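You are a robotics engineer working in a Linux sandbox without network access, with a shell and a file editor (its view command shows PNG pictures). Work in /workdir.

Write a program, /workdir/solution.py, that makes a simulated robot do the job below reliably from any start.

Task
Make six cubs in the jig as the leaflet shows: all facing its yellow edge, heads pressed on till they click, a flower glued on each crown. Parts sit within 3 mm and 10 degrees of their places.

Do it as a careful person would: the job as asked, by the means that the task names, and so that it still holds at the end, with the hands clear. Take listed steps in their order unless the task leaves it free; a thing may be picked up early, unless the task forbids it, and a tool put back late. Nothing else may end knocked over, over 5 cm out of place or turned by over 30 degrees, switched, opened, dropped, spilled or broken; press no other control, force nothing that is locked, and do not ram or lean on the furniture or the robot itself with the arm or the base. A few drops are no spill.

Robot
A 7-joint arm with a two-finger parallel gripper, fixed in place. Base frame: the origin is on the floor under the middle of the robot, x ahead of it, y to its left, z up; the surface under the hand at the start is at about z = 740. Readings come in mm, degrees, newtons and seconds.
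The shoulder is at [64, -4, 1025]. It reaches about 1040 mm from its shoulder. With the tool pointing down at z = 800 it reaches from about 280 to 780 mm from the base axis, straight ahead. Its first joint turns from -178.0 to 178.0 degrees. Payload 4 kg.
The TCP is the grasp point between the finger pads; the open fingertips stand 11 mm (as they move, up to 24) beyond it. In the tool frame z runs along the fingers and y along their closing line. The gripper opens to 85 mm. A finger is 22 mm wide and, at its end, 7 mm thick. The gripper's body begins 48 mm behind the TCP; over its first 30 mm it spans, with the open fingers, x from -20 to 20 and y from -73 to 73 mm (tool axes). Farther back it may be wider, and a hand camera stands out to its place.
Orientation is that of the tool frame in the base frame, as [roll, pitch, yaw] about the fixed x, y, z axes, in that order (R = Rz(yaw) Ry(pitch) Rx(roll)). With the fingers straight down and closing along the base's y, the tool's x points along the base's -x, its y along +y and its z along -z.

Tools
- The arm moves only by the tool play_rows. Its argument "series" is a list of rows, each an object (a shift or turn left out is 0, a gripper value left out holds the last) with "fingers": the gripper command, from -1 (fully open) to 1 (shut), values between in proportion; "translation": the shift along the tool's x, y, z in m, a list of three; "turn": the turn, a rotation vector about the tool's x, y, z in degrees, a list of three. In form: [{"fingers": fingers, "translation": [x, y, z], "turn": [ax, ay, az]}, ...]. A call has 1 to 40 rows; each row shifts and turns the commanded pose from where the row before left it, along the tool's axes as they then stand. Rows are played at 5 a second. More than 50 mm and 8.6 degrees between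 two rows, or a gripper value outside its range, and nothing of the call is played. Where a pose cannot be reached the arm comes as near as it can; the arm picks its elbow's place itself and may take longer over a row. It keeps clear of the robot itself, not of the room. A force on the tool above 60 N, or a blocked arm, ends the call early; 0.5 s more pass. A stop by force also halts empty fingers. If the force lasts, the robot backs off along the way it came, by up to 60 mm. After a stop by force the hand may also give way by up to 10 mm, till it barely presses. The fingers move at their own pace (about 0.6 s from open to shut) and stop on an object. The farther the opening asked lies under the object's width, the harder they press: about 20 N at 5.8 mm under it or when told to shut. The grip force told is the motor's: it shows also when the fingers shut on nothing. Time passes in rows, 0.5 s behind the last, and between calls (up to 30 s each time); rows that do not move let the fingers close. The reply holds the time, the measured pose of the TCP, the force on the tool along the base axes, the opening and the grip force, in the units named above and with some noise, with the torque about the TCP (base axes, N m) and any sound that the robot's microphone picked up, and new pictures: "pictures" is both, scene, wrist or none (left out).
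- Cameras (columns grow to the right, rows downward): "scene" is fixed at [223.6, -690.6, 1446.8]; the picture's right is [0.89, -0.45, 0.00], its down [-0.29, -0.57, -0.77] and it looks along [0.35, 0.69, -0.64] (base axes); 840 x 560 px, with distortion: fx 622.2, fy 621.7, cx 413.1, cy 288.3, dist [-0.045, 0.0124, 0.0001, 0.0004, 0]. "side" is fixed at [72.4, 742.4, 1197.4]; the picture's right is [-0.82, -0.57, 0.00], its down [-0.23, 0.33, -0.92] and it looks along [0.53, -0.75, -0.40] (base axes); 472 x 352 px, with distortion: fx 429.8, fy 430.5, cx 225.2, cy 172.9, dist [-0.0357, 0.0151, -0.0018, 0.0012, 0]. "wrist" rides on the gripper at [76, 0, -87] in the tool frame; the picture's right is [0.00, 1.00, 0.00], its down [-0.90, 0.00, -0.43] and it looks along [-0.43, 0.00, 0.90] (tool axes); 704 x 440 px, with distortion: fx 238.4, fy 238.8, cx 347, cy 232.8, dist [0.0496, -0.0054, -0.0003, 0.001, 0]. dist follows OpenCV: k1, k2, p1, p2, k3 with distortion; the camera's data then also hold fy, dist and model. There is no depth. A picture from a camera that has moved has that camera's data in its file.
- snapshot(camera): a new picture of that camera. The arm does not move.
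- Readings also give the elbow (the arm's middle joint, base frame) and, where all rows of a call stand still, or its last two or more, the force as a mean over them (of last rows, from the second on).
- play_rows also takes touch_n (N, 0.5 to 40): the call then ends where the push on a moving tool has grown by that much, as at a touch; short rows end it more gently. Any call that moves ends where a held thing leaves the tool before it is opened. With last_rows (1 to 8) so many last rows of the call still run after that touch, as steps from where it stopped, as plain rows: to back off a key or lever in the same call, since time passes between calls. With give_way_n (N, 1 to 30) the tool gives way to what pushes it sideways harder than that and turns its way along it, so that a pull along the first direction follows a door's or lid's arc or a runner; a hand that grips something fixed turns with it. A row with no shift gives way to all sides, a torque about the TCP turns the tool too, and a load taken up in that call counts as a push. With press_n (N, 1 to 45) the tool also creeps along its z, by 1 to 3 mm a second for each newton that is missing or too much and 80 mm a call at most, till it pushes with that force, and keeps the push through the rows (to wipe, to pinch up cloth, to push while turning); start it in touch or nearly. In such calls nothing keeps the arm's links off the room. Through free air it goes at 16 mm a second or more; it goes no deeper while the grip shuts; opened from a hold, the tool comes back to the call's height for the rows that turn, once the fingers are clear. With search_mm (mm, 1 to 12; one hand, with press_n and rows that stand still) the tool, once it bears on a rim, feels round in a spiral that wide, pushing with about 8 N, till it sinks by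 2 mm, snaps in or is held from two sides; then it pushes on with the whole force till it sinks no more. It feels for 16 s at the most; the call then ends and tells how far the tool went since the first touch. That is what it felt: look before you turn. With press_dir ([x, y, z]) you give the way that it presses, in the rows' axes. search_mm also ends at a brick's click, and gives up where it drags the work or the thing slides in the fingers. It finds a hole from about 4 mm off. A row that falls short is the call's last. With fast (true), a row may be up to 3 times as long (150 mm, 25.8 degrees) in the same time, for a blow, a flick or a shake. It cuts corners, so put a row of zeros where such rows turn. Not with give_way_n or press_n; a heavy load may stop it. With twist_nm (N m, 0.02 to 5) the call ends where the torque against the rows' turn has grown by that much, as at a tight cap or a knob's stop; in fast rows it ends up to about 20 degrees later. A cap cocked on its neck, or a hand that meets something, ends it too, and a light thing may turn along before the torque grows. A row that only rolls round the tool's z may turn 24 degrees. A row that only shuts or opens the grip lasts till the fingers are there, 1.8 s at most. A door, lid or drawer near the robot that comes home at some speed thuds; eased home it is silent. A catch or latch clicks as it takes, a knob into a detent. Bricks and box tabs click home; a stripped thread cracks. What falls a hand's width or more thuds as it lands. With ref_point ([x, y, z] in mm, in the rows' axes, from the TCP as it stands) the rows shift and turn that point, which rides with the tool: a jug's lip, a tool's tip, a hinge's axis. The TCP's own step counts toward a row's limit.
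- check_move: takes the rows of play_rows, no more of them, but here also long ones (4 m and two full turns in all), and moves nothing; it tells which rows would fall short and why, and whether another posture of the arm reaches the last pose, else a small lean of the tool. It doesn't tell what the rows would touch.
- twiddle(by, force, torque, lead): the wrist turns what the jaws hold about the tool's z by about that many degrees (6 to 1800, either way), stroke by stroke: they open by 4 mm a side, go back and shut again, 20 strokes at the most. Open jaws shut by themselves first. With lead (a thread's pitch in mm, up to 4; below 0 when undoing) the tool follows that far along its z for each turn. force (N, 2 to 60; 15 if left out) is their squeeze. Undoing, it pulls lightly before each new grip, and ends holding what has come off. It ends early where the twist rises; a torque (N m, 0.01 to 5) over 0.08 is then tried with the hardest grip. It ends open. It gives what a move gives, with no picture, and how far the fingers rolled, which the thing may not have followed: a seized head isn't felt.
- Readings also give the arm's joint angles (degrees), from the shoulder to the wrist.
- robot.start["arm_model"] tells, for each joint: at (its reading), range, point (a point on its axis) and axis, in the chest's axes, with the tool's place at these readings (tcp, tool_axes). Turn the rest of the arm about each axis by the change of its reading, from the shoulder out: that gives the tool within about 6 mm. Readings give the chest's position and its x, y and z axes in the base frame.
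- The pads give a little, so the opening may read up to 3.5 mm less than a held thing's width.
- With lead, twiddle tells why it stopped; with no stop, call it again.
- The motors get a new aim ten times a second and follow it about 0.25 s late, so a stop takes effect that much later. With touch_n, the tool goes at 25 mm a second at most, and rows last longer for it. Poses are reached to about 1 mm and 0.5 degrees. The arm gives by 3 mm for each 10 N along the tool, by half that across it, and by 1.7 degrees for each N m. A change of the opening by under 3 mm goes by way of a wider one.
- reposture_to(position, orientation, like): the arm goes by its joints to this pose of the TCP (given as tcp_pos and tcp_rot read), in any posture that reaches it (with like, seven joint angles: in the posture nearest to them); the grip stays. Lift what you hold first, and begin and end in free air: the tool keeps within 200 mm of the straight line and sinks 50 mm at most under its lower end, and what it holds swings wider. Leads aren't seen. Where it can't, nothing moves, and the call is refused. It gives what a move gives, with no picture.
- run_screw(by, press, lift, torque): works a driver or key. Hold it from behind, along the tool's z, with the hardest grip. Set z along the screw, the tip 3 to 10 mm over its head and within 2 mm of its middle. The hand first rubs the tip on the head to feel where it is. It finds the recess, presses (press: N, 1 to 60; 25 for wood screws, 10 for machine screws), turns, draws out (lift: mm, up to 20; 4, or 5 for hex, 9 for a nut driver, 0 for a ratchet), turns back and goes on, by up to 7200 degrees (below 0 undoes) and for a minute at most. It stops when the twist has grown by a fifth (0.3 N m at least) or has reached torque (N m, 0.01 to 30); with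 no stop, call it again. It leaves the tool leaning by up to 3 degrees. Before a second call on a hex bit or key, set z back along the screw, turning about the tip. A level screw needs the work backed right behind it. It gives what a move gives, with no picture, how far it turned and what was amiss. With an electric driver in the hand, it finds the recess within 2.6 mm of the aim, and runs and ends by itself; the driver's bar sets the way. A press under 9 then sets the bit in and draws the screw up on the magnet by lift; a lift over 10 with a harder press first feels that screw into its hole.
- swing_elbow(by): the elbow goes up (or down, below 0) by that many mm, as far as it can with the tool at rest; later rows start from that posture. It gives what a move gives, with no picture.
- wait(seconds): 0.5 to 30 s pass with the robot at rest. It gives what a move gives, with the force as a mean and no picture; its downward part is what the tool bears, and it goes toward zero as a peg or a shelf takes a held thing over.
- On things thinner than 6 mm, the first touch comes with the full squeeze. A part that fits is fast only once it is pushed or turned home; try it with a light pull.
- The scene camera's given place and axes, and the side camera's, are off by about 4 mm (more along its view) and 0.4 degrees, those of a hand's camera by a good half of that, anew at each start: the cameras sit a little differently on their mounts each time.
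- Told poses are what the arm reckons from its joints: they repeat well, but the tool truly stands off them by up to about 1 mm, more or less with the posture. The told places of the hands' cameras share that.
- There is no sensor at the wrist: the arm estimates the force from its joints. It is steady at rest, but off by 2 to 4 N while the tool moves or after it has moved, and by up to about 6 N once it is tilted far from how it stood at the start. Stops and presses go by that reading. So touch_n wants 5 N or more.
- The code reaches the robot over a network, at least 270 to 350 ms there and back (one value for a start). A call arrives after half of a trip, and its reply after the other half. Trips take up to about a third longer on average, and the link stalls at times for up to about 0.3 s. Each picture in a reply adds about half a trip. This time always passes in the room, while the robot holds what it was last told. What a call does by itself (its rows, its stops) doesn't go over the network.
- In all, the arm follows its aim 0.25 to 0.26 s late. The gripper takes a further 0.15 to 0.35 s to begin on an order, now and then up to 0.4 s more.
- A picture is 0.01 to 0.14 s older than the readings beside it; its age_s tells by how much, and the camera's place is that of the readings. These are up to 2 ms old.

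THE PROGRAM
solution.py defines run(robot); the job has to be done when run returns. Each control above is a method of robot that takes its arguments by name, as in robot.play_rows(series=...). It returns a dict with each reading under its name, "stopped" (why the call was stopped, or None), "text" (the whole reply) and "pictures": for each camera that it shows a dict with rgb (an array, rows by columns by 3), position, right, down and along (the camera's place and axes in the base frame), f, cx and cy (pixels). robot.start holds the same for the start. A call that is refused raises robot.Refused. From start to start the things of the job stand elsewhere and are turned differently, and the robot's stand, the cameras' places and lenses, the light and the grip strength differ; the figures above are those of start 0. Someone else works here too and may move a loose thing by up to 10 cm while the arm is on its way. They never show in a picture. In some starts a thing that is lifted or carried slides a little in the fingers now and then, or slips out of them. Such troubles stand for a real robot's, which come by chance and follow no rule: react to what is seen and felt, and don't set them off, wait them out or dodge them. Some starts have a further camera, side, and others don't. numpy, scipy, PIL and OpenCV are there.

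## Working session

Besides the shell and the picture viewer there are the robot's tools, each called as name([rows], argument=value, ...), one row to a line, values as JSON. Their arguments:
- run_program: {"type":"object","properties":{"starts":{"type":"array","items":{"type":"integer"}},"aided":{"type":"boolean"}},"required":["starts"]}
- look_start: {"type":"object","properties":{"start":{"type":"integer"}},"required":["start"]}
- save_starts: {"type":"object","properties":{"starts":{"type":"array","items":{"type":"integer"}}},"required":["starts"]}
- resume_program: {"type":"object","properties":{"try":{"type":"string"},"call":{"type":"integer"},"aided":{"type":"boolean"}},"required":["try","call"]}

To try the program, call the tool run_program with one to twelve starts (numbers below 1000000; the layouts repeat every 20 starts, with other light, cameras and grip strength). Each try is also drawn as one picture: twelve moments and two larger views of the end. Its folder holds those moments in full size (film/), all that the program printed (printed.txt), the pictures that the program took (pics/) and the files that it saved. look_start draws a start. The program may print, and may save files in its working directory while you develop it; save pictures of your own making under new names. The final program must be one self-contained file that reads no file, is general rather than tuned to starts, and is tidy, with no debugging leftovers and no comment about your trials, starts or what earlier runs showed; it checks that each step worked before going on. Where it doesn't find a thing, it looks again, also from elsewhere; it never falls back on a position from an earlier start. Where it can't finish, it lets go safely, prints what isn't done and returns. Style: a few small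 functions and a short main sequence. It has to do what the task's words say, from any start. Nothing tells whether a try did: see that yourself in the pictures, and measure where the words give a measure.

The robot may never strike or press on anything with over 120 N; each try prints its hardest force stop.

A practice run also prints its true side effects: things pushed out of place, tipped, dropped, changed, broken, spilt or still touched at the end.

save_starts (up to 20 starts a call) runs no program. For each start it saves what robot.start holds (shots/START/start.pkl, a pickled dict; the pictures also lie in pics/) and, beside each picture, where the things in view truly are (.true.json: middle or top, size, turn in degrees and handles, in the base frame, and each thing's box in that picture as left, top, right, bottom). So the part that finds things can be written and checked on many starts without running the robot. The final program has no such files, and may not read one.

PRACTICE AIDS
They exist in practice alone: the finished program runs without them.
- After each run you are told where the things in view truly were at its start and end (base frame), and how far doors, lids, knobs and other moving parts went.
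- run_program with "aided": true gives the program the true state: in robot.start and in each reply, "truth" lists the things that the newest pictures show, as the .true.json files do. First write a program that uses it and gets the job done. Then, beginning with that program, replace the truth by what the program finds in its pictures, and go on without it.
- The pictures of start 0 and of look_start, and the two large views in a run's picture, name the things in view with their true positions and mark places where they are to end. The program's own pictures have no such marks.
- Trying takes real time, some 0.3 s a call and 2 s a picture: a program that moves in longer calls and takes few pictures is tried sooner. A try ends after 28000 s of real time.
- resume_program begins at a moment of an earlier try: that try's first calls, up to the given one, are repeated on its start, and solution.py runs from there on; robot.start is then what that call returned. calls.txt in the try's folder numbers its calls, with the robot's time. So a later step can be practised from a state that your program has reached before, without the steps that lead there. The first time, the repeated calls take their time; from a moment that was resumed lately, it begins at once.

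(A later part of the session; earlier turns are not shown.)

run_program(starts=[0], aided=true)

```text
start 0: the program ran to its end; ended at 64 s after 25 calls; force stops 0; side effects: none; picture: runs/002_start0/film.png
truly, at the start (base frame, mm): large cub body middle [703.0, 250.0, 759.0], turned -179.0 degrees; large flower middle [729.0, -33.0, 748.0], turned 48.0 degrees; large cub body middle [806.0, 329.0, 755.0], turned 12.0 degrees; large flower middle [789.0, 209.0, 744.0], turned -137.0 degrees; large cub body middle [547.0, 348.0, 755.0], turned -67.0 degrees; large flower middle [839.0, 104.0, 744.0], turned 167.0 degrees; large cub body middle [530.0, 422.0, 755.0], turned -16.0 degrees; large flower middle [448.0, 151.0, 744.0], turned -120.0 degrees; large cub body middle [610.0, 178.0, 755.0], turned 19.0 degrees; large flower middle [785.0, 273.0, 744.0], turned 130.0 degrees; large cub body middle [514.0, 92.0, 755.0], turned -94.0 degrees; large flower middle [417.0, -120.0, 744.0], turned 51.0 degrees; large cub head middle [493.0, -100.0, 754.0], turned -122.0 degrees; large cub head middle [645.0, -414.0, 754.0], turned -38.0 degrees; large cub head middle [710.0, -146.0, 758.0], turned 49.0 degrees; large cub head middle [620.0, -189.0, 758.0], turned 56.0 degrees
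truly, at the end (base frame, mm): large cub body middle [703.0, 250.0, 759.0], turned -179.0 degrees; large flower middle [729.0, -33.0, 748.0], turned 48.0 degrees; large cub body middle [806.0, 329.0, 755.0], turned 12.0 degrees; large flower middle [789.0, 209.0, 744.0], turned -137.0 degrees; large cub body middle [547.0, 348.0, 755.0], turned -67.0 degrees; large flower middle [839.0, 104.0, 744.0], turned 167.0 degrees; large cub body middle [530.0, 422.0, 755.0], turned -16.0 degrees; large flower middle [448.0, 151.0, 744.0], turned -120.0 degrees; large cub body middle [610.0, 178.0, 755.0], turned 19.0 degrees; large flower middle [785.0, 273.0, 744.0], turned 130.0 degrees; large cub body middle [514.0, 92.0, 755.0], turned -94.0 degrees; large flower middle [417.0, -120.0, 744.0], turned 51.0 degrees; large cub head middle [493.0, -100.0, 754.0], turned -122.0 degrees; large cub head middle [645.0, -414.0, 754.0], turned -38.0 degrees; large cub head middle [710.0, -146.0, 758.0], turned 49.0 degrees; large cub head middle [620.0, -189.0, 758.0], turned 56.0 degrees
[8.2, 40.1, -4.5, 102.0, 4.2, 37.9, 119.9] None 18.4 1.9
go [514.  92. 820.] err [-0.6  0.   0.1] [ 0.1 -0.1  0.3] [24.9, 37.7, 20.7, 101.5, -18.1, 44.3, 49.5] None 21.8 1.9
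go [514.  92. 790.] err [-0.3 -0.4 -0.3] [ 0.   0.1 -0.3] [38.6, 46.1, 43.1, 103.4, -41.6, 47.7, -19.5] None 25.0 2.3
go [514.  92. 790.] err [ 0.5 -0.3 -0.3] [0.2 0.1 0.4] [44.3, 50.3, 53.7, 103.7, -50.5, 53.3, -57.9] None 27.2 2.3
go [514.  92. 850.] err [1.4 0.4 0.3] [-0.1  0.  -0.5] [33.9, 37.0, 34.7, 99.9, -25.9, 51.3, 12.3] None 30.5 1.4
go [ 493. -100.  850.] err [-1.1 -0.3  0.3] [ 0.2 -0.1  0.1] [10.5, 35.0, 35.5, 104.2, -26.2, 49.3, 37.6] None 32.4 1.6
go [ 493. -100.  800.] err [ 0.4 -0.4  0.2] [-0.   0.1  0.1] [24.1, 51.0, 60.9, 107.0, -54.0, 56.8, -60.7] None 36.4 2.7
go [ 493. -100.  800.] err [-0.2  0.4  0.1] [-0.2 -0.1 -0.2] [19.2, 46.1, 50.9, 106.8, -46.2, 50.7, -22.0] None 38.5 2.3
go [ 493. -100.  800.] err [ 0.4 -0.4  0.1] [-0.2  0.2  0.1] [13.1, 42.1, 39.8, 106.8, -37.2, 44.8, 14.8] None 40.8 2.1
go [ 493. -100.  800.] err [ 0.3  0.6 -0.1] [-0.1  0.1 -0.1] [5.7, 39.2, 27.9, 106.5, -26.9, 40.7, 50.7] None 43.0 2.0
go [ 493. -100.  800.] err [-0.7 -0.5  0. ] [ 0.  -0.   0.2] [-2.4, 37.6, 15.9, 106.1, -15.6, 38.4, 85.4] None 45.2 2.1
go [ 493. -100.  800.] err [-0.5  0.3  0.3] [-0.1  0.1  0.1] [-10.8, 37.0, 3.6, 105.9, -3.8, 37.1, 119.6] None 47.4 1.8
go [ 417. -120.  800.] err [ 0.6 -0.7  0.4] [ 0.3  0.1 -0.1] [2.6, 34.0, 30.2, 119.3, -30.5, 34.4, 49.2] None 51.0 1.5
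go [ 417. -120.  770.] err [-0.6 -0.3 -0.6] [-0.2 -0.2 -0.3] [1.3, 38.2, 28.0, 120.4, -35.2, 29.7, 53.2] None 52.0 2.0
go [ 417. -120.  900.] err [0.1 0.5 0.7] [-0.1 -0.   0.2] [11.7, 22.7, 40.3, 113.3, -18.7, 50.5, 38.3] None 53.8 0.7
go [ 700. -200.  930.] err [-0.1 -1.  -0.7] [-0.2 -0.   0.2] [-4.5, 62.5, 55.0, 34.7, -46.8, 95.4, -57.8] None 57.1 3.3
go [ 700. -200.  930.] err [-0.5  0.9 -0.8] [ -0.   -0.1 -56.2] [-0.1, 71.9, 95.2, 36.3, -83.2, 107.5, -175.6] None 62.0 5.1
go [ 700. -200.  930.] err [-0.2 -0.5  0.5] [-0.1 -0.   0.1] [-0.5, 71.6, 94.7, 35.7, -82.8, 107.5, -172.1] None 63.4 2.6
time_s: 63.4
tcp_pos: [699.8, -200.5, 930.5]
tcp_rot: [179.9, 0.0, 149.9]
wrist_force: [-2.0, -3.1, 0.1]
wrist_torque: [0.5, -0.54, 0.29]
width: 85.2
gripper_force: 0.0
joint angles: [-0.5, 71.6, 94.7, 35.7, -82.8, 107.5, -172.1]
elbow: [460.8, -16.1, 1151.0]
joints allow a turn about the tool's z of: [0.0, -350.0]
chest position: [0.2, -0.0, 1024.7]
chest axes: [[1.0, 0.0, 0.0], [0.0, 1.0, 0.0], [0.0, 0.0, 1.0]]
```

```bash
cd /workdir; ls -la runs/002_start0 runs/002_start0/pics | head -70; head -c 2500 runs/002_start0/printed.txt | cut -c1-400; sed -n 19,45p runs/002_start0/printed.txt; head -5 runs/002_start0/calls.txt | cut -c1-300
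```

```text
runs/002_start0:
total 24396
drwxr-xr-x 4 agent agent     4096 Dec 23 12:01 .
drwxr-xr-x 3 agent agent     4096 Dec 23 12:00 ..
-rw-r--r-- 1 agent agent      488 Jan  1  1970 calls.txt
drwxr-xr-x 2 agent agent     4096 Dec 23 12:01 film
-rw-r--r-- 1 agent agent  1568434 Jan  1  1970 film.png
-rw-r--r-- 1 agent agent 23376676 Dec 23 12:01 log.pkl
drwxr-xr-x 2 agent agent     4096 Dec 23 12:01 pics
-rw-r--r-- 1 agent agent     6720 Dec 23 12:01 printed.txt
-rw-r--r-- 1 agent agent     2249 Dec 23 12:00 solution.py

runs/002_start0/pics:
total 10536
drwxr-xr-x 2 agent agent   4096 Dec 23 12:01 .
drwxr-xr-x 4 agent agent   4096 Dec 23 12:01 ..
-rw-r--r-- 1 agent agent    273 Jan  1  1970 000_scene.json
-rw-r--r-- 1 agent agent 647289 Jan  1  1970 000_scene.png
-rw-r--r-- 1 agent agent    275 Jan  1  1970 000_side.json
-rw-r--r-- 1 agent agent 248490 Jan  1  1970 000_side.png
-rw-r--r-- 1 agent agent    271 Jan  1  1970 000_wrist.json
-rw-r--r-- 1 agent agent 375991 Jan  1  1970 000_wrist.png
-rw-r--r-- 1 agent agent    273 Jan  1  1970 002_scene.json
-rw-r--r-- 1 agent agent 642795 Jan  1  1970 002_scene.png
-rw-r--r-- 1 agent agent    275 Jan  1  1970 002_wrist.json
-rw-r--r-- 1 agent agent 360104 Jan  1  1970 002_wrist.png
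-rw-r--r-- 1 agent agent    270 Jan  1  1970 003_wrist.json
-rw-r--r-- 1 agent agent 343775 Jan  1  1970 003_wrist.png
-rw-r--r-- 1 agent agent    272 Jan  1  1970 004_wrist.json
-rw-r--r-- 1 agent agent 364446 Jan  1  1970 004_wrist.png
-rw-r--r-- 1 agent agent    271 Jan  1  1970 005_wrist.json
-rw-r--r-- 1 agent agent 351235 Jan  1  1970 005_wrist.png
-rw-r--r-- 1 agent agent    277 Jan  1  1970 007_wrist.json
-rw-r--r-- 1 agent agent 383826 Jan  1  1970 007_wrist.png
-rw-r--r-- 1 agent agent    274 Jan  1  1970 008_wrist.json
-rw-r--r-- 1 agent agent 347376 Jan  1  1970 008_wrist.png
-rw-r--r-- 1 agent agent    273 Jan  1  1970 009_wrist.json
-rw-r--r-- 1 agent agent 348048 Jan  1  1970 009_wrist.png
-rw-r--r-- 1 agent agent    276 Jan  1  1970 012_wrist.json
-rw-r--r-- 1 agent agent 372465 Jan  1  1970 012_wrist.png
-rw-r--r-- 1 agent agent    268 Jan  1  1970 014_wrist.json
-rw-r--r-- 1 agent agent 356182 Jan  1  1970 014_wrist.png
-rw-r--r-- 1 agent agent    274 Jan  1  1970 018_wrist.json
-rw-r--r-- 1 agent agent 348197 Jan  1  1970 018_wrist.png
-rw-r--r-- 1 agent agent    275 Jan  1  1970 020_wrist.json
-rw-r--r-- 1 agent agent 338097 Jan  1  1970 020_wrist.png
-rw-r--r-- 1 agent agent    277 Jan  1  1970 021_wrist.json
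-rw-r--r-- 1 agent agent 364882 Jan  1  1970 021_wrist.png
-rw-r--r-- 1 agent agent    277 Jan  1  1970 022_wrist.json
-rw-r--r-- 1 agent agent 346435 Jan  1  1970 022_wrist.png
-rw-r--r-- 1 agent agent    277 Jan  1  1970 024_wrist.json
-rw-r--r-- 1 agent agent 346340 Jan  1  1970 024_wrist.png
-rw-r--r-- 1 agent agent    272 Jan  1  1970 025_wrist.json
-rw-r--r-- 1 agent agent 351423 Jan  1  1970 025_wrist.png
-rw-r--r-- 1 agent agent    274 Jan  1  1970 028_wrist.json
-rw-r--r-- 1 agent agent 300659 Jan  1  1970 028_wrist.png
-rw-r--r-- 1 agent agent    273 Jan  1  1970 030_scene.json
-rw-r--r-- 1 agent agent 626751 Jan  1  1970 030_scene.png
-rw-r--r-- 1 agent agent    271 Jan  1  1970 030_wrist.json
-rw-r--r-- 1 agent agent 365375 Jan  1  1970 030_wrist.png
-rw-r--r-- 1 agent agent    273 Jan  1  1970 031_scene.json
-rw-r--r-- 1 agent agent 634592 Jan  1  1970 031_scene.png
-rw-r--r-- 1 agent agent    275 Jan  1  1970 031_wrist.json
-rw-r--r-- 1 agent agent 418616 Jan  1  1970 031_wrist.png
-rw-r--r-- 1 agent agent    273 Jan  1  1970 032_scene.json
-rw-r--r-- 1 agent agent 634370 Jan  1  1970 032_scene.png
-rw-r--r-- 1 agent agent    275 Jan  1  1970 032_wrist.json
-rw-r--r-- 1 agent agent 416043 Jan  1  1970 032_wrist.png
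['stopped', 'text', 'time_s', 'tcp_pos', 'tcp_rot', 'wrist_force', 'wrist_torque', 'width', 'gripper_force', 'joint angles', 'elbow', 'chest position', 'chest axes', 'truth', 'pictures', 'arm_model']
{'name': 'large cub body', 'centre': [703.0, 250.0, 759.0], 'size': [33.0, 25.0, 30.0], 'yaw': -179.0, 'tilt': 0, 'foot_top_z': [744.0, 774.0]}
{'name': 'large flower', 'centre': [729.0, -33.0, 748.0], 'size': [21.0, 20.0, 8.0], 'yaw': 48.0, 'tilt': 0, 'foot_top_z': [744.0, 752.0]}
{'name': 'large cub body', 'centre': [806.0, 329.0, 755.0], 'size': [33.0, 25.0, 30.0], 'yaw': 12.0, 'tilt': 0, 'foot_top_z': [740.0, 770.0]}
{'name': 'large flower', 'centre': [789.0, 209.0, 744.0], 'size': [21.0, 20.0, 8.0], 'yaw': -137.0, 'tilt': 0, 'foot_top_z': [740.0, 748.0]}
{'name': 'large cub body', 'centre': [547.0, 348.0, 755.0], 'size': [33.0, 25.0, 30.0], 'yaw': -67.0, 'tilt': 0, 'foot_top_z': [740.0, 770.0]}
{'name': 'large flower', 'centre': [839.0, 104.0, 744.0], 'size': [21.0, 20.0, 8.0], 'yaw': 167.0, 'tilt': 0, 'foot_top_z': [740.0, 748.0]}
{'name': 'large cub body', 'centre': [530.0, 422.0, 755.0], 'size': [33.0, 25.0, 30.0], 'yaw': -16.0, 'tilt': 0, 'foot_top_z': [740.0, 770.0]}
{'name': 'large flower', 'centre': [448.0, 151.0, 744.0], 'size': [21.0, 20.0, 8.0], 'yaw': -120.0, 'tilt': 0, 'foot_top_z': [740.0, 748.0]}
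{'name': 'large cub body', 'centre': [610.0, 178.0, 755.0], 'size': [33.0, 25.0, 30.0], 'yaw': 19.0, 'tilt': 0, 'foot_top_z': [740.0, 770.0]}
{'name': 'large flower', 'centre': [785.0, 273.0, 744.0], 'size': [21.0, 20.0, 8.0], 'yaw': 130.0, 'tilt': 0, 'foot_top_z': [740.0, 748.0]}
{'name': 'large cub body', 'centre': [514.0, 92.0, 755.0], 'size': [33.0, 25.0, 30.0], 'yaw': -94.0, 'tilt': 0, 'foot_top_z': [740.0, 770.0]}
{'name': 'large flower', 'centre': [417.0, -120.0, 744.0], 'size': [21.0, 20.0, 8.0], 'yaw': 51.0, 'tilt': 0, 'foot_top_z': [740.0, 748.0]}
{'name': 'large cub head', 'centre': [493.0, -100.0, 754.0], 'size': [41.0, 35.0, 29.0], 'yaw': -122.0, 'tilt': 0, 'foot_top_z': [740.0, 769
go [ 450.  250. 1000.] err [ 0.1 -0.3  0.4] [ 0.2 -0.  -0. ] [44.3, 23.6, 17.7, 86.0, -7.4, 71.8, 64.4] None 3.1 1.4
go [ 500.  150. 1000.] err [-0.2 -0.3 -0.2] [ 0.3  0.1 -0.1] [44.2, 25.9, 39.2, 86.7, -17.1, 73.2, -2.8] None 6.3 3.3
time_s: 6.3
tcp_pos: [499.8, 149.7, 999.8]
tcp_rot: [-179.7, -0.1, 0.1]
wrist_force: [-1.3, -1.9, 0.5]
wrist_torque: [0.12, -0.19, 0.1]
width: 85.2
gripper_force: 0.2
joint angles: [44.2, 25.9, 39.2, 86.7, -17.1, 73.2, -2.8]
elbow: [199.0, 125.9, 1400.8]
joints allow a turn about the tool's z of: [210.0, -200.0]
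chest position: [0.2, -0.0, 1024.7]
chest axes: [[1.0, 0.0, 0.0], [0.0, 1.0, 0.0], [0.0, 0.0, 1.0]]
go [500.   0. 900.] err [-0.6  0.1  1.3] [-0.3  0.1  0. ] [26.2, 29.8, 38.2, 101.6, -21.4, 55.9, 20.5] None 8.6 1.9
go [590.  30. 830.] err [ 1.1 -0.5 -0.8] [-0.1 -0.1 -0. ] [22.7, 45.9, 34.2, 86.5, -28.7, 56.6, 19.4] None 10.2 1.6
go [514.  92. 790.] err [-0.9  0.5  0.5] [-0.1  0.3 -0.1] [32.0, 42.5, 31.5, 103.5, -31.2, 42.6, 16.3] None 11.8 1.6
go [514.  92. 790.] err [ 0.7 -0.1  0.5] [ 0.2  0.1 -0.1] [24.2, 40.8, 20.0, 102.5, -20.6, 40.3, 52.3] None 14.0 2.2
go [514.  92. 790.] err [-0.3 -0.6 -0.1] [ 0.1 -0.1  0.1] [15.9, 39.9, 6.9, 102.3, -7.1, 38.3, 84.9] None 16.2 1.8
go [514.  92. 790.] err [0.4 1.  0. ] [-0.2  0.2  0.1] [8.2, 40.1, -4.5, 102.0, 4.2, 37.9, 119.9] None 18.4 1.9
go [514.  92. 820.] err [-0.6  0.   0.1] [ 0.1 -0.1  0.3] [24.9, 37.7, 20.7, 101.5, -18.1, 44.3, 49.5] None 21.8 1.9
go [514.  92. 790.] err [-0.3 -0.4 -0.3] [ 0.   0.1 -0.3] [38.6, 46.1, 43.1, 103.4, -41.6, 47.7, -19.5] None 25.0 2.3
go [514.  92. 790.] err [ 0.5 -0.3 -0.3] [0.2 0.1 0.4] [44.3, 50.3, 53.7, 103.7, -50.5, 53.3, -57.9] None 27.2 2.3
go [514.  92. 850.] err [1.4 0.4 0.3] [-0.1  0.  -0.5] [33.9, 37.0, 34.7, 99.9, -25.9, 51.3, 12.3] None 30.5 1.4
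go [ 493. -100.  850.] err [-1.1 -0.3  0.3] [ 0.2 -0.1  0.1] [10.5, 35.0, 35.5, 104.2, -26.2, 49.3, 37.6] None 32.4 1.6
go [ 493. -100.  800.] err [ 0.4 -0.4  0.2] [-0.   0.1  0.1] [24.1, 51.0, 60.9, 107.0, -54.0, 56.8, -60.7] None 36.4 2.7
go [ 493. -100.  800.] err [-0.2  0.4  0.1] [-0.2 -0.1 -0.2] [19.2, 46.1, 50.9, 106.8, -46.2, 50.7, -22.0] None 38.5 2.3
1 3.1 s play_rows
2 6.3 s play_rows
3 8.6 s play_rows
4 10.2 s play_rows
5 11.8 s play_rows
```

```bash
cd /workdir; df -h . | tail -1; cat > dev/mont.py <<'EOF'
import sys,cv2,numpy as np,glob
def mont(files,out,crop=None,scale=1,cols=3):
    ims=[]
    for f in files:
        im=cv2.imread(f) if isinstance(f,str) else f
        if crop: im=im[crop[1]:crop[3],crop[0]:crop[2]]
        im=cv2.resize(im,None,fx=scale,fy=scale,interpolation=cv2.INTER_CUBIC if scale>1 else cv2.INTER_AREA)
        if isinstance(f,str): cv2.putText(im,f.split('/')[-1][:-4],(3,14),0,0.45,(0,0,255),1)
        ims.append(im)
    H=max(i.shape[0] for i in ims);W=max(i.shape[1] for i in ims)
    ims=[cv2.copyMakeBorder(i,0,H-i.shape[0],0,W-i.shape[1],cv2.BORDER_CONSTANT) for i in ims]
    while len(ims)%cols: ims.append(ims[0]*0)
    cv2.imwrite(out,np.vstack([np.hstack(ims[i:i+cols]) for i in range(0,len(ims),cols)]))
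EOF
cd dev; python3 -c "
from mont import *
F=sorted(glob.glob('../runs/002_start0/pics/*wrist.png'))
print(len(F))
mont([F[i] for i in (1,2,3,4,-4,-3)],'a.png',cols=2)
mont(F[4:16],'b.png',crop=(297,210,397,310),scale=4,cols=4)
"
```

```text
/dev/vda        252G  1.5G   80G   2% /
20
```

View /workdir/dev/a.png

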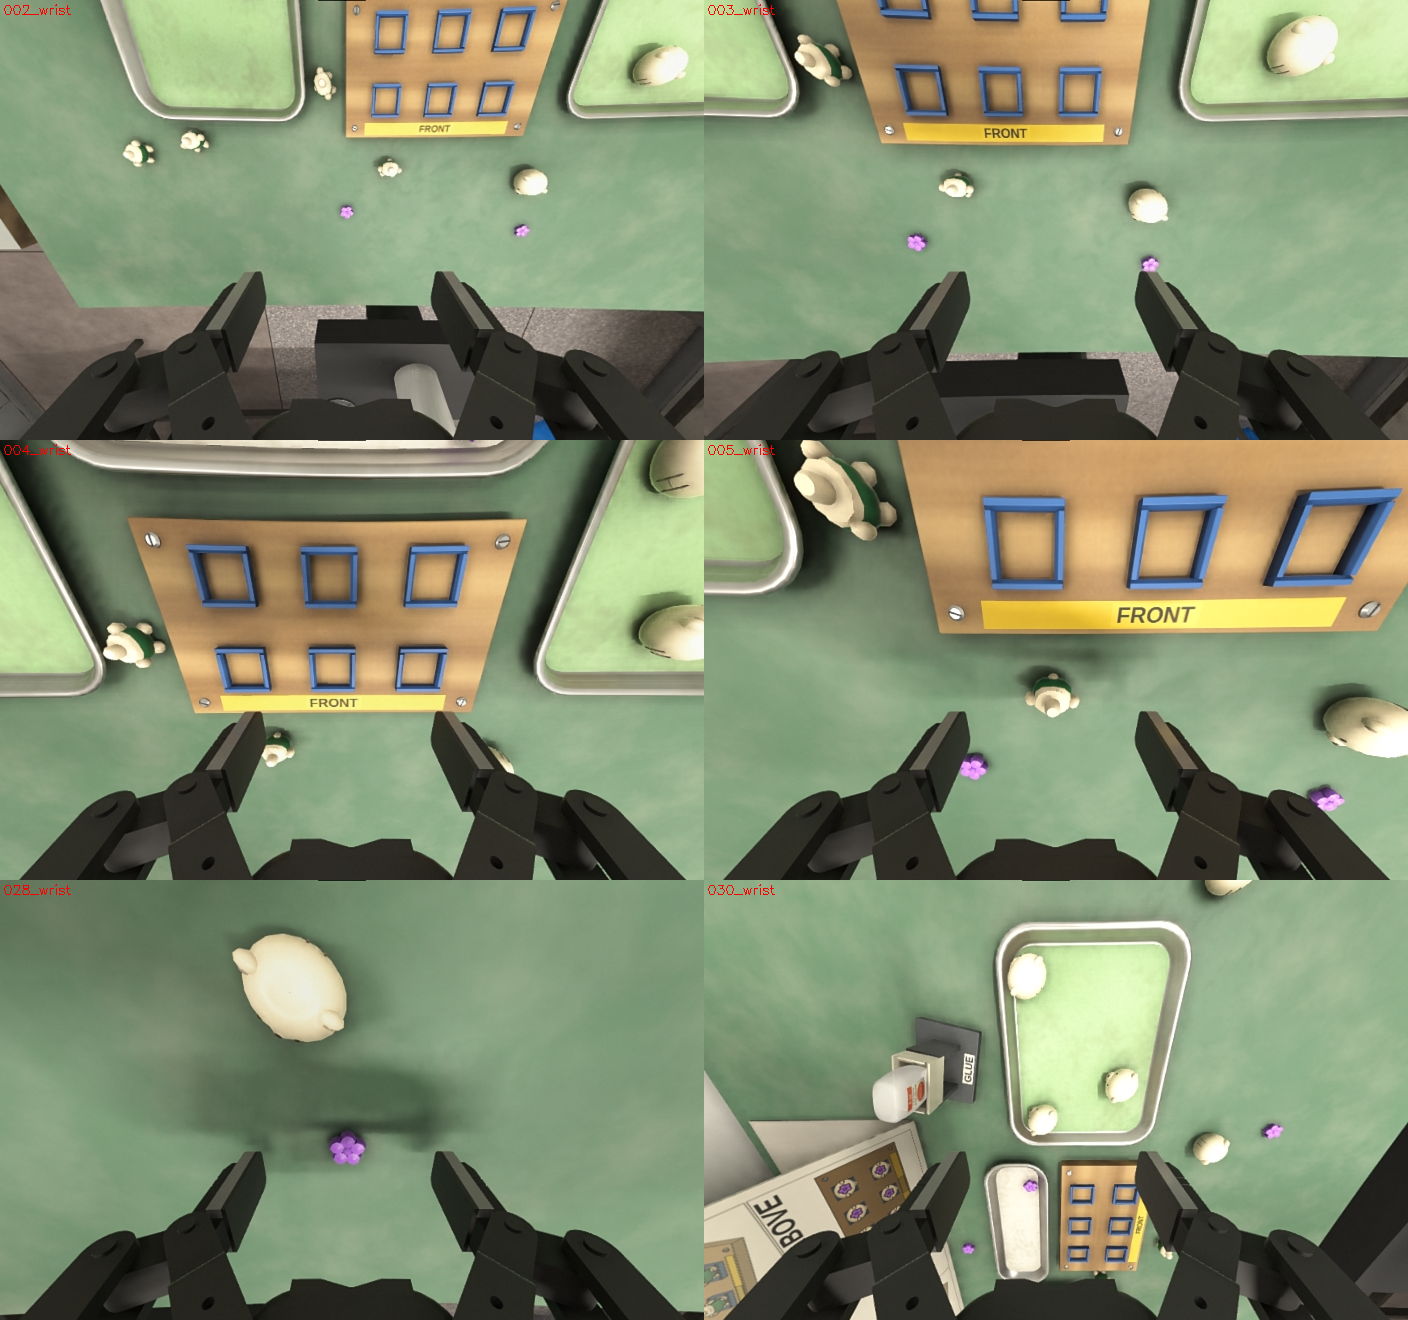

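View /workdir/dev/b.png

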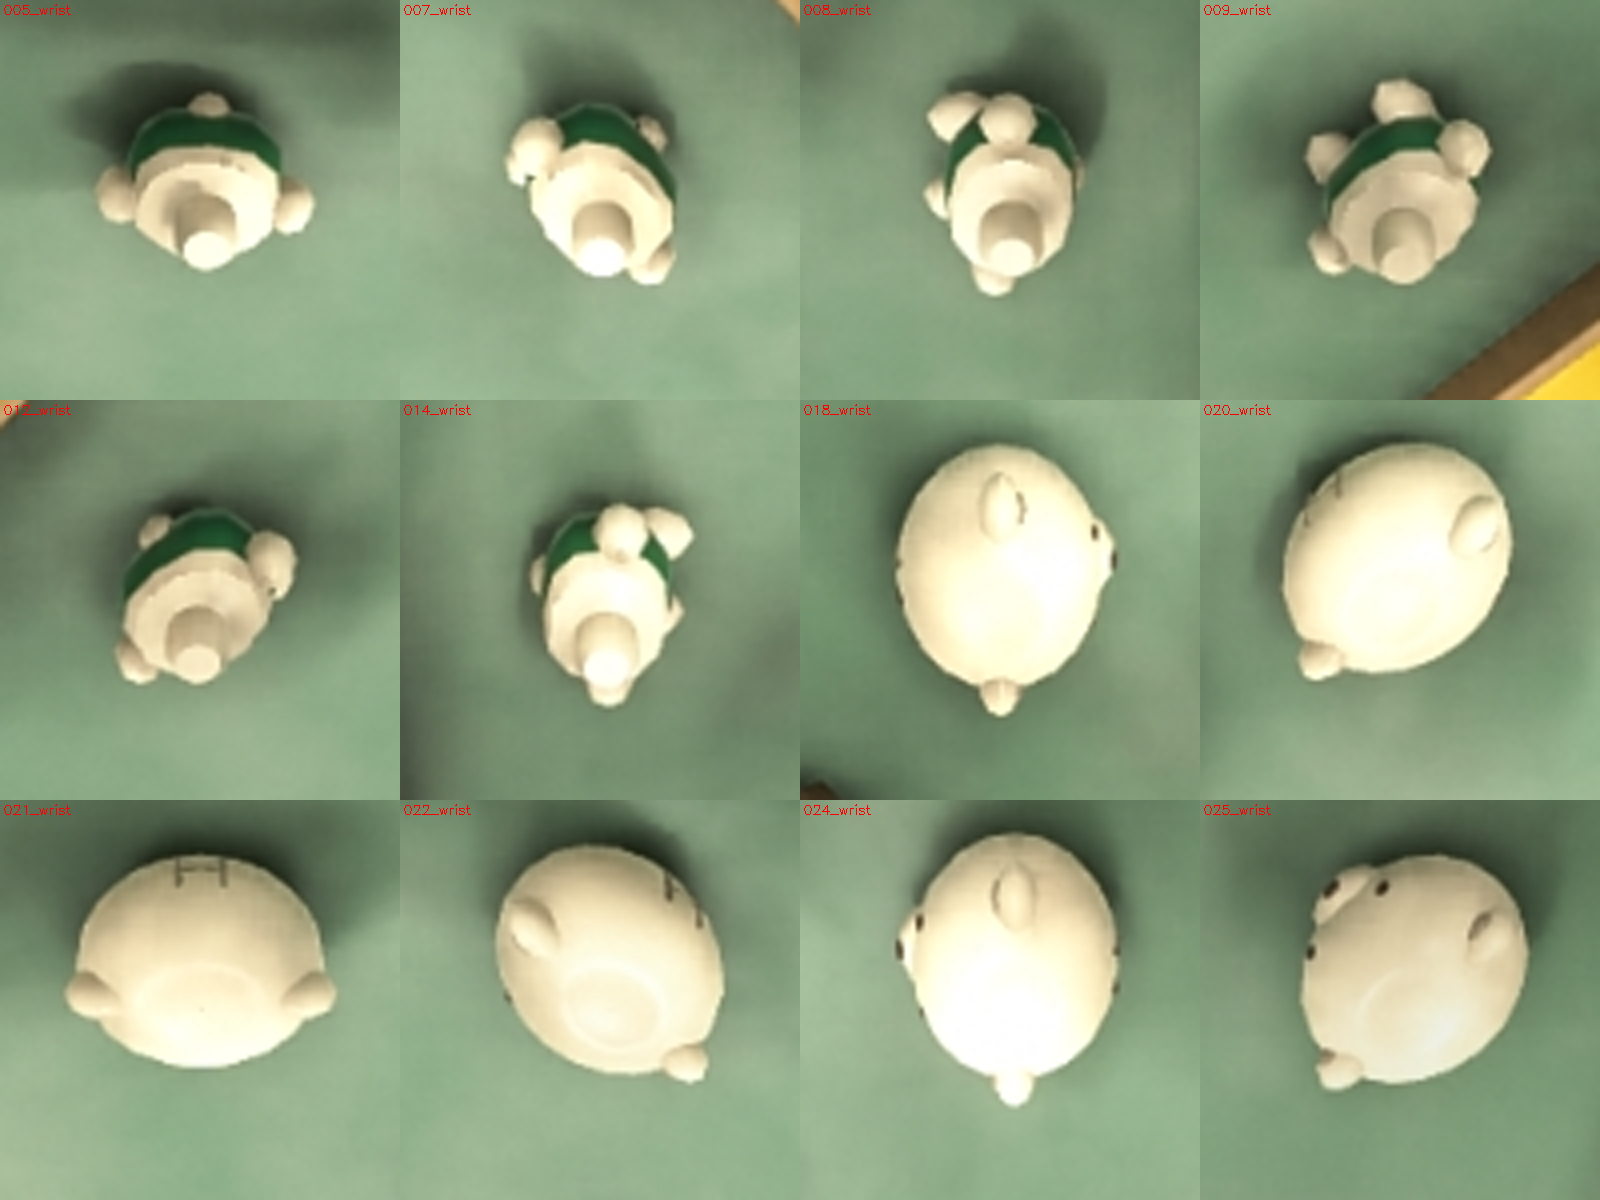

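```bash
cd /workdir/dev; python3 -c "
import pickle
L=pickle.load(open('../runs/002_start0/log.pkl','rb'))
seen=set()
for r in L:
    for t in r['truth']:
        k=(t['name'],tuple(t['centre']))
        if k not in seen and 'large' not in t['name']: print(t)
        seen.add(k)
print(len(seen))
from mont import *
F=sorted(glob.glob('../runs/002_start0/pics/*wrist.png'))
mont([F[-2],F[-1],'../runs/002_start0/pics/030_scene.png','../runs/002_start0/pics/002_scene.png'],'a.png',cols=2)
"
```

```text
16
```

View /workdir/dev/a.png

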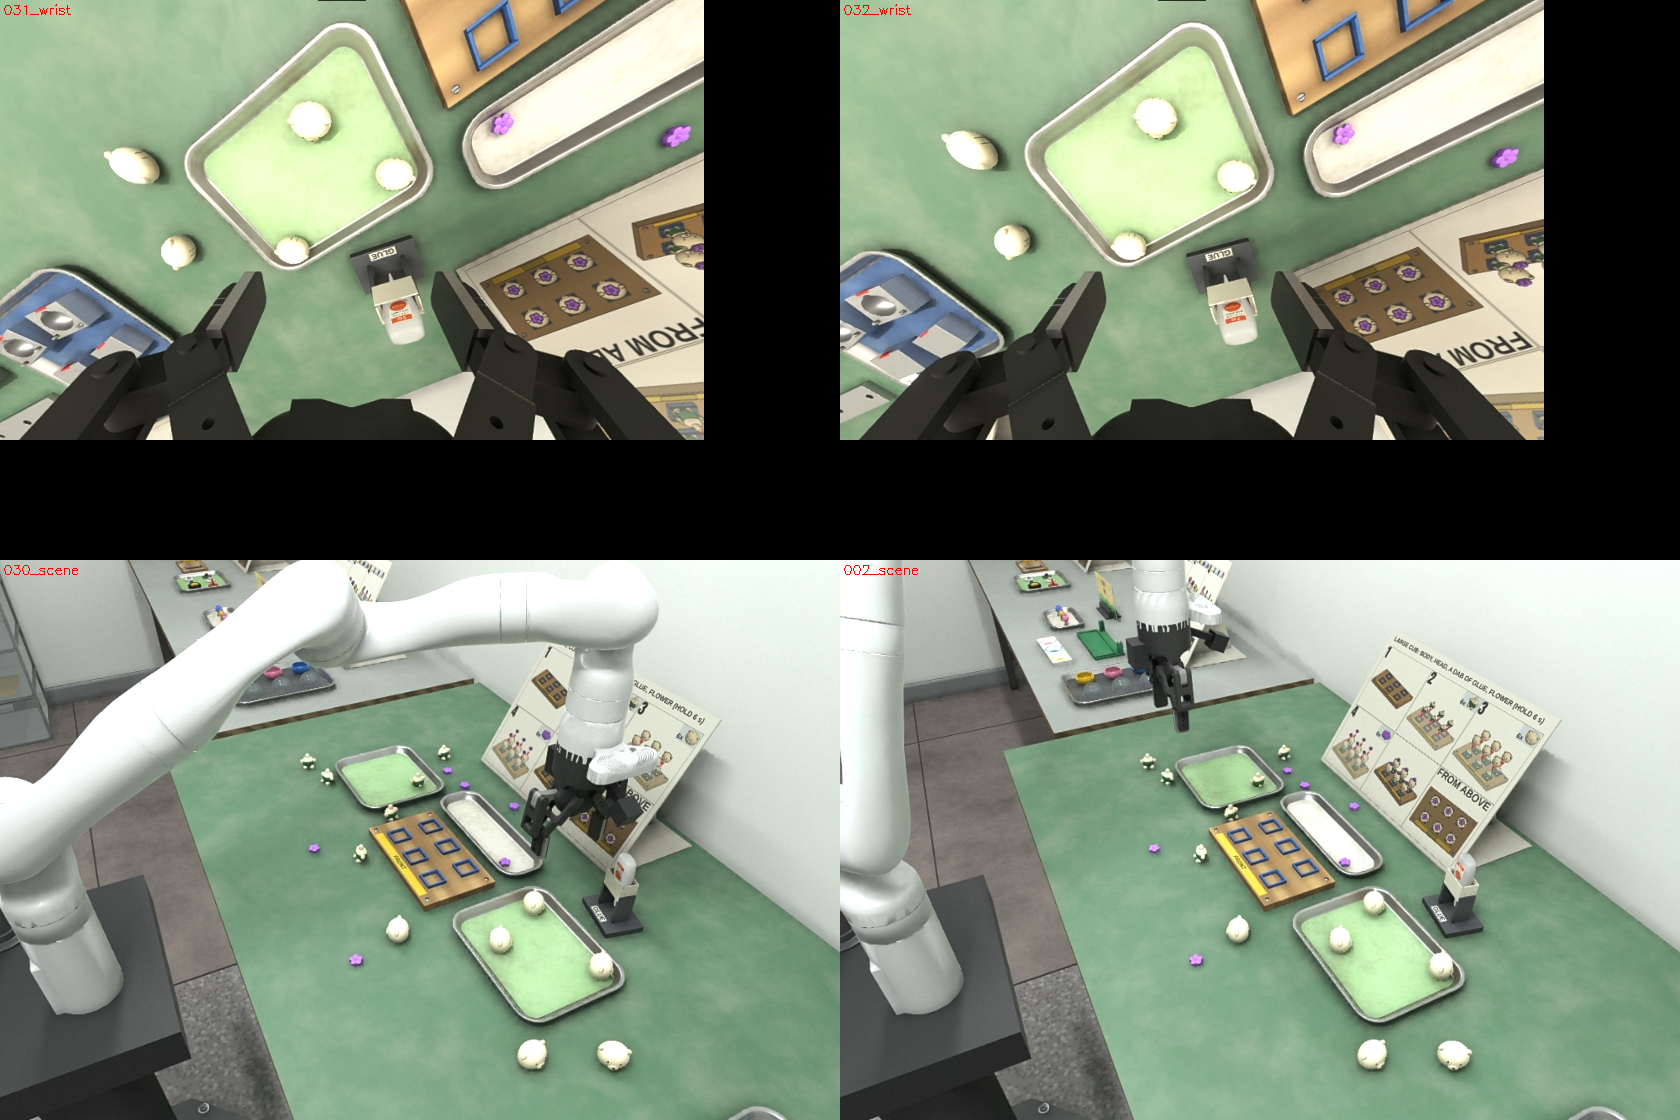

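```bash
cd /workdir/dev; cat > cam.py <<'EOF'
import numpy as np, cv2, json, pickle, glob
from mont import mont
def load(f):
    p=json.load(open(f[:-4]+'.json')); 
    for k in ('position','right','down','along','dist'): p[k]=np.array(p[k],float)
    p['rgb']=cv2.imread(f)[:,:,::-1].copy(); return p
def axes(p):
    M=np.array([p['right'],p['down'],p['along']],float); u,s,v=np.linalg.svd(M); return u@v
def project(p,X):
    c=(np.asarray(X,float)-p['position'])@axes(p).T
    z=np.maximum(c[...,2],1e-3); x=c[...,0]/z;y=c[...,1]/z
    k1,k2,p1,p2,k3=p['dist']; r=np.minimum(x*x+y*y,6); g=1+k1*r+k2*r*r+k3*r**3
    return np.stack([(x*g+2*p1*x*y+p2*(r+2*x*x))*p['f']+p['cx'],(y*g+p1*(r+2*y*y)+2*p2*x*y)*p['fy']+p['cy']],-1)
def rays(p,uv):
    K=np.array([[p['f'],0,p['cx']],[0,p['fy'],p['cy']],[0,0,1]])
    n=cv2.undistortPointsIter(np.asarray(uv,float).reshape(-1,1,2),K,np.array(p['dist']),None,None,(3,30,1e-9)).reshape(-1,2)
    d=np.c_[n,np.ones(len(n))]@axes(p); return d/np.linalg.norm(d,axis=1)[:,None]
def onz(p,uv,z):
    d=rays(p,uv); return p['position']+d*((z-p['position'][2])/d[:,2])[:,None]
def tri(obs):
    A=np.zeros((3,3));b=np.zeros(3)
    for p,uv in obs:
        d=rays(p,[uv])[0];M=np.eye(3)-np.outer(d,d);A+=M;b+=M@p['position']
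    X=np.linalg.solve(A,b); return X,[np.round(project(p,X)-uv,1) for p,uv in obs]
def ortho(p,x0,x1,y0,y1,z,res):
    xs=np.arange(x1,x0,-res);ys=np.arange(y1,y0,-res)
    X=np.stack(np.broadcast_arrays(xs[:,None],ys[None],z),-1)
    uv=project(p,X).astype(np.float32)
    return cv2.remap(p['rgb'][:,:,::-1],uv[...,0],uv[...,1],cv2.INTER_CUBIC)
def plane(p,o,a,b,w,h,res):
    u=np.arange(-w/2,w/2,res);v=np.arange(h/2,-h/2,-res)
    X=np.array(o)+u[None,:,None]*np.array(a)+v[:,None,None]*np.array(b)
    uv=project(p,X).astype(np.float32)
    return cv2.remap(p['rgb'][:,:,::-1],uv[...,0],uv[...,1],cv2.INTER_CUBIC)
EOF
python3 -c "
from cam import *
ims=[]
for i in range(20):
    p=load(f'../shots/{i}/pics/000_scene.png')
    im=ortho(p,300,1000,-650,650,742,3.2)
    for x in range(400,1000,100): cv2.line(im,(0,int((1000-x)/3.2)),(8,int((1000-x)/3.2)),(0,0,255),1)
    cv2.circle(im,(int(650/3.2),int(940/3.2)),int(730/3.2),(0,0,255),1)
    cv2.putText(im,str(i),(12,20),0,0.7,(0,0,255),2)
    ims.append(im)
mont(ims,'a.png',cols=4)
"
```

```text
(no output)
```

View /workdir/dev/a.png

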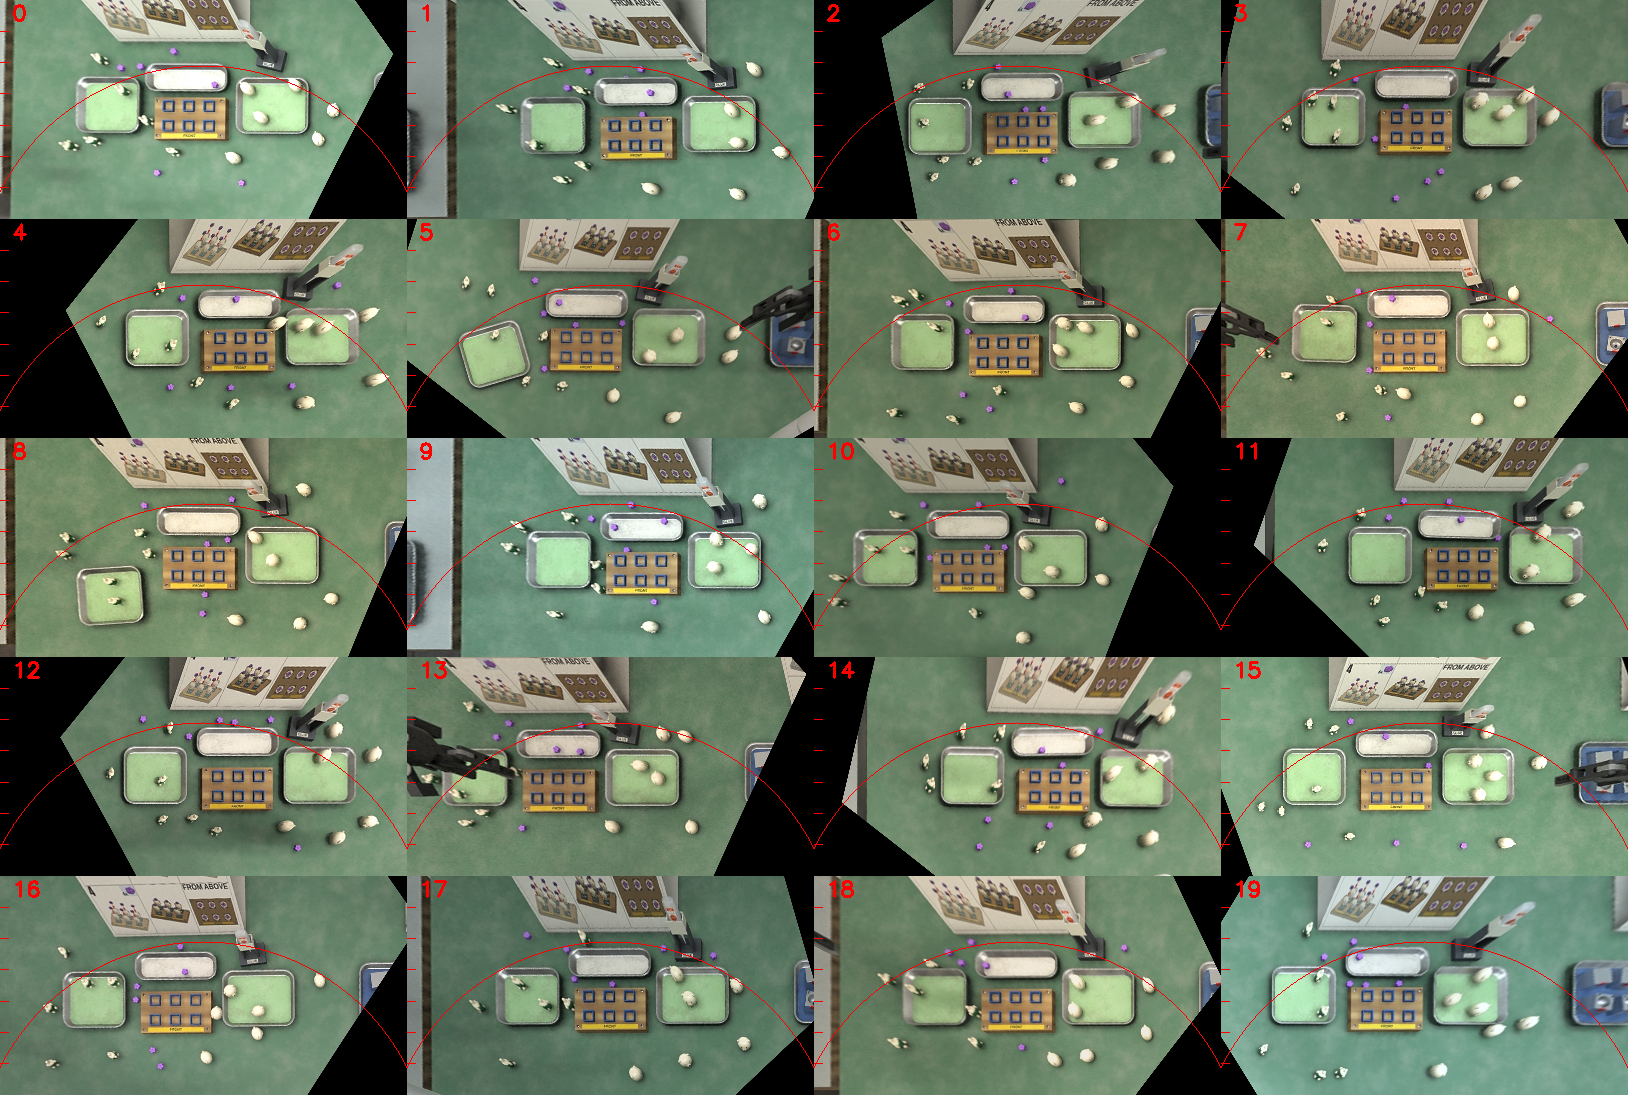

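```bash
cd /workdir/dev; python3 -c "
from cam import *
P=lambda n:load(f'../runs/002_start0/pics/{n}.png')
print(tri([(P('030_wrist'),(182,224)),(P('031_wrist'),(408,336)),(P('000_scene'),(625,297))]))
p=P('004_wrist');q=P('005_wrist');r=P('003_wrist')
print(tri([(p,(205,262)),(q,(252,173)),(r,(185,131))]))
print(tri([(p,(461,262)),(q,(665,169)),(r,(414,131))]))
im=ortho(p,520,680,-100,160,757,0.25);cv2.imwrite('a.png',im)
"
cat > lib.py <<'EOF'
import numpy as np, pickle, os, sys, time
from scipy.spatial.transform import Rotation as Rot
def pose(r):
    return np.array(r['tcp_pos'],float), Rot.from_euler('xyz',r['tcp_rot'],degrees=True)
def down(yaw,tilt=0,az=None):
    # yaw: azimuth of tool x (camera side); tool z leans toward azimuth az by tilt
    R=Rot.from_euler('z',yaw,degrees=True)*Rot.from_euler('x',180,degrees=True)
    az=np.radians(yaw if az is None else az)
    return Rot.from_rotvec(np.array([np.sin(az),-np.cos(az),0])*tilt,degrees=True)*R
def fing(w): return float(np.clip(1-2*w/85,-1,1))
class Arm:
    def __init__(s,robot):
        s.robot=robot; s.r=robot.start; s.cmd=pose(s.r)
    def show(s,tag):
        r=s.r
        print(tag,r['time_s'],r['tcp_pos'],r['tcp_rot'],'F',r['wrist_force'],'w',r['width'],r['gripper_force'],'q',[int(x) for x in r['joint angles']],r['stopped'],{k:v for k,v in r.items() if k not in KN})
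    def rows(s,rows,tag='rows',**kw):
        s.r=s.robot.play_rows(series=rows,**kw); s.show(tag); return s.r
    def go(s,p,R=None,step=40,w=None,still=0,**kw):
        p0,R0=pose(s.r); p=np.array(p,float)
        if R is None: R=s.cmd[1]
        rv=(R0.inv()*R).as_rotvec(degrees=True)
        n=int(max(1,np.ceil(np.linalg.norm(p-p0)/step),np.ceil(np.linalg.norm(rv)/8)))
        rows=[];Rk=R0
        for k in range(n):
            rows.append({'translation':(Rk.inv().apply(p-p0)/n/1000).tolist(),'turn':(rv/n).tolist()})
            Rk=Rk*Rot.from_rotvec(rv/n,degrees=True)
        if w is not None: rows[0]['fingers']=fing(w)
        rows+=[{'translation':[0,0,0]}]*still
        s.cmd=(p,R)
        return s.rows(rows,'go %s'%np.round(p,1),**kw)
    def grip(s,w,n=1,**kw):
        return s.rows([{'fingers':fing(w)}]*n,'grip %.1f'%w,**kw)
    def camto(s,target,R,d,**kw):
        c=np.array([76,0,-87.]);al=np.array([-0.43,0,0.9])
        return s.go(np.array(target)-R.apply(c+al*d),R,pictures='wrist',**kw)
KN={'stopped','text','time_s','tcp_pos','tcp_rot','wrist_force','wrist_torque','width','gripper_force','joint angles','elbow','chest position','chest axes','truth','pictures','arm_model',"joints allow a turn about the tool's z of"}
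EOF
```

```text
(array([ 816.38538778, -210.02262134,  856.70770573]), [array([ 1.4, -2.8]), array([-0.4, -2.3]), array([ 0.8, -2.1])])
(array([563.97322485, 141.8822022 , 753.57937277]), [array([-0.3,  0.3]), array([-1. , -0.1]), array([ 0.9, -0.1])])
(array([564.72977011, -60.49967518, 754.26184095]), [array([ 0. , -0.3]), array([ 1.1, -0.4]), array([-0.3,  0.6])])
```

View /workdir/dev/a.png

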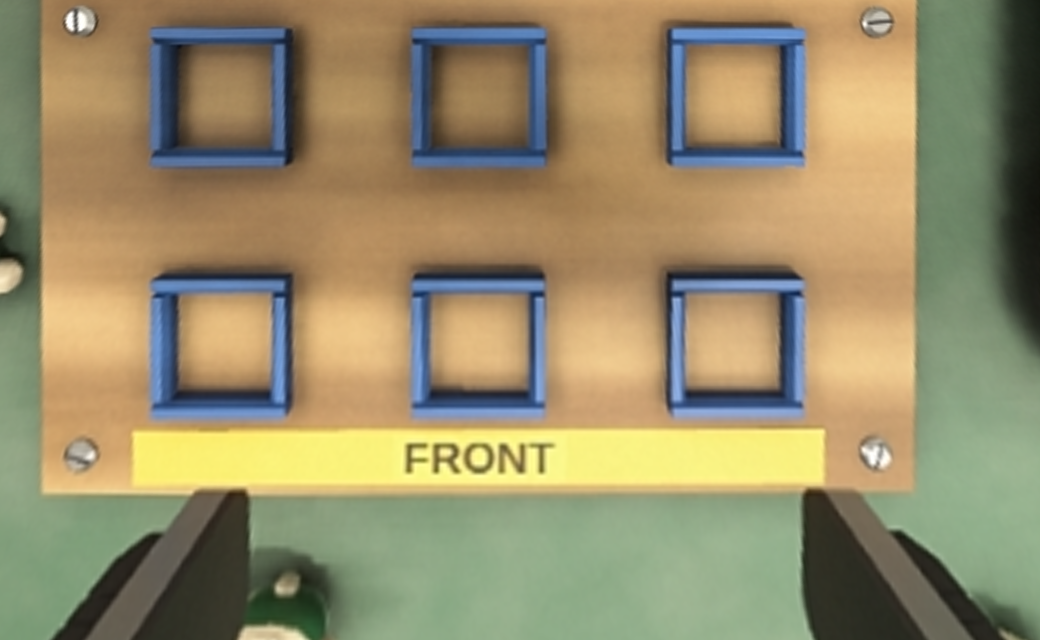

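```bash
cd /workdir; cat > solution.py <<'EOF'
import sys; sys.path.insert(0,'/workdir/dev')
from lib import *
def run(robot):
    a=Arm(robot)
    a.go([450,150,1000],down(90))
    G=np.array([816,-210,820.])
    a.go([650,-150,1000],down(90,30,0))
    a.go([730,-200,900],down(90,35,0),pictures='wrist')
    a.go([740,-230,850],down(90,50,0),pictures='wrist')
    a.go([750,-260,820],down(90,65,0),pictures='wrist')
    a.go([760,-220,900],down(45,50,0),pictures='wrist')
    a.go([760,-210,840],down(0,75,0),pictures='wrist')
    a.go([760,-210,900],down(0,55,0),pictures='wrist')
    a.go([816,-210,900],down(0,30,0),pictures='both')
    a.go([760,-210,900],down(-45,40,0),pictures='wrist')
    a.go([750,-170,840],down(-90,55,0),pictures='wrist')
    a.go([800,-150,920],down(-90,30,0),pictures='wrist')
    a.go([830,-140,850],down(-90,45,0),pictures='wrist')
    # leaflet
    a.go([800,-100,900],down(0,60,0))
    a.go([860,-70,830],down(0,70,0),pictures='wrist')
    a.go([860,70,830],down(0,70,0),pictures='wrist')
    a.go([860,180,830],down(0,70,0),pictures='wrist')
    a.go([880,70,920],down(0,70,0),pictures='wrist')
    a.go([880,-70,920],down(0,70,0),pictures='wrist')
    a.go([750,70,950],down(0,70,0),pictures='wrist')
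    a.go([600,200,950],down(0,0,0))
    # close low views of a body and a head
    B=np.array([530,422,755.])
    a.go([530,422,900],down(0))
    for yaw in (-106,-61,-16,29,74,119):
        R=down(yaw,-30); a.go(B+[0,0,22]+Rot.from_euler('z',yaw,degrees=True).apply([-10,0,0]),R,pictures='wrist')
    a.go([530,422,900],down(0))
    H=np.array([645,-414,754.])
    a.go([500,0,950],down(0))
    a.go([645,-414,900],down(-38))
    for yaw in (-128,-83,-38,7,52):
        R=down(yaw,-30); a.go(H+[0,0,24]+Rot.from_euler('z',yaw,degrees=True).apply([-10,0,0]),R,pictures='wrist')
    a.go([645,-414,900],down(-38))
EOF
```

```text
(no output)
```

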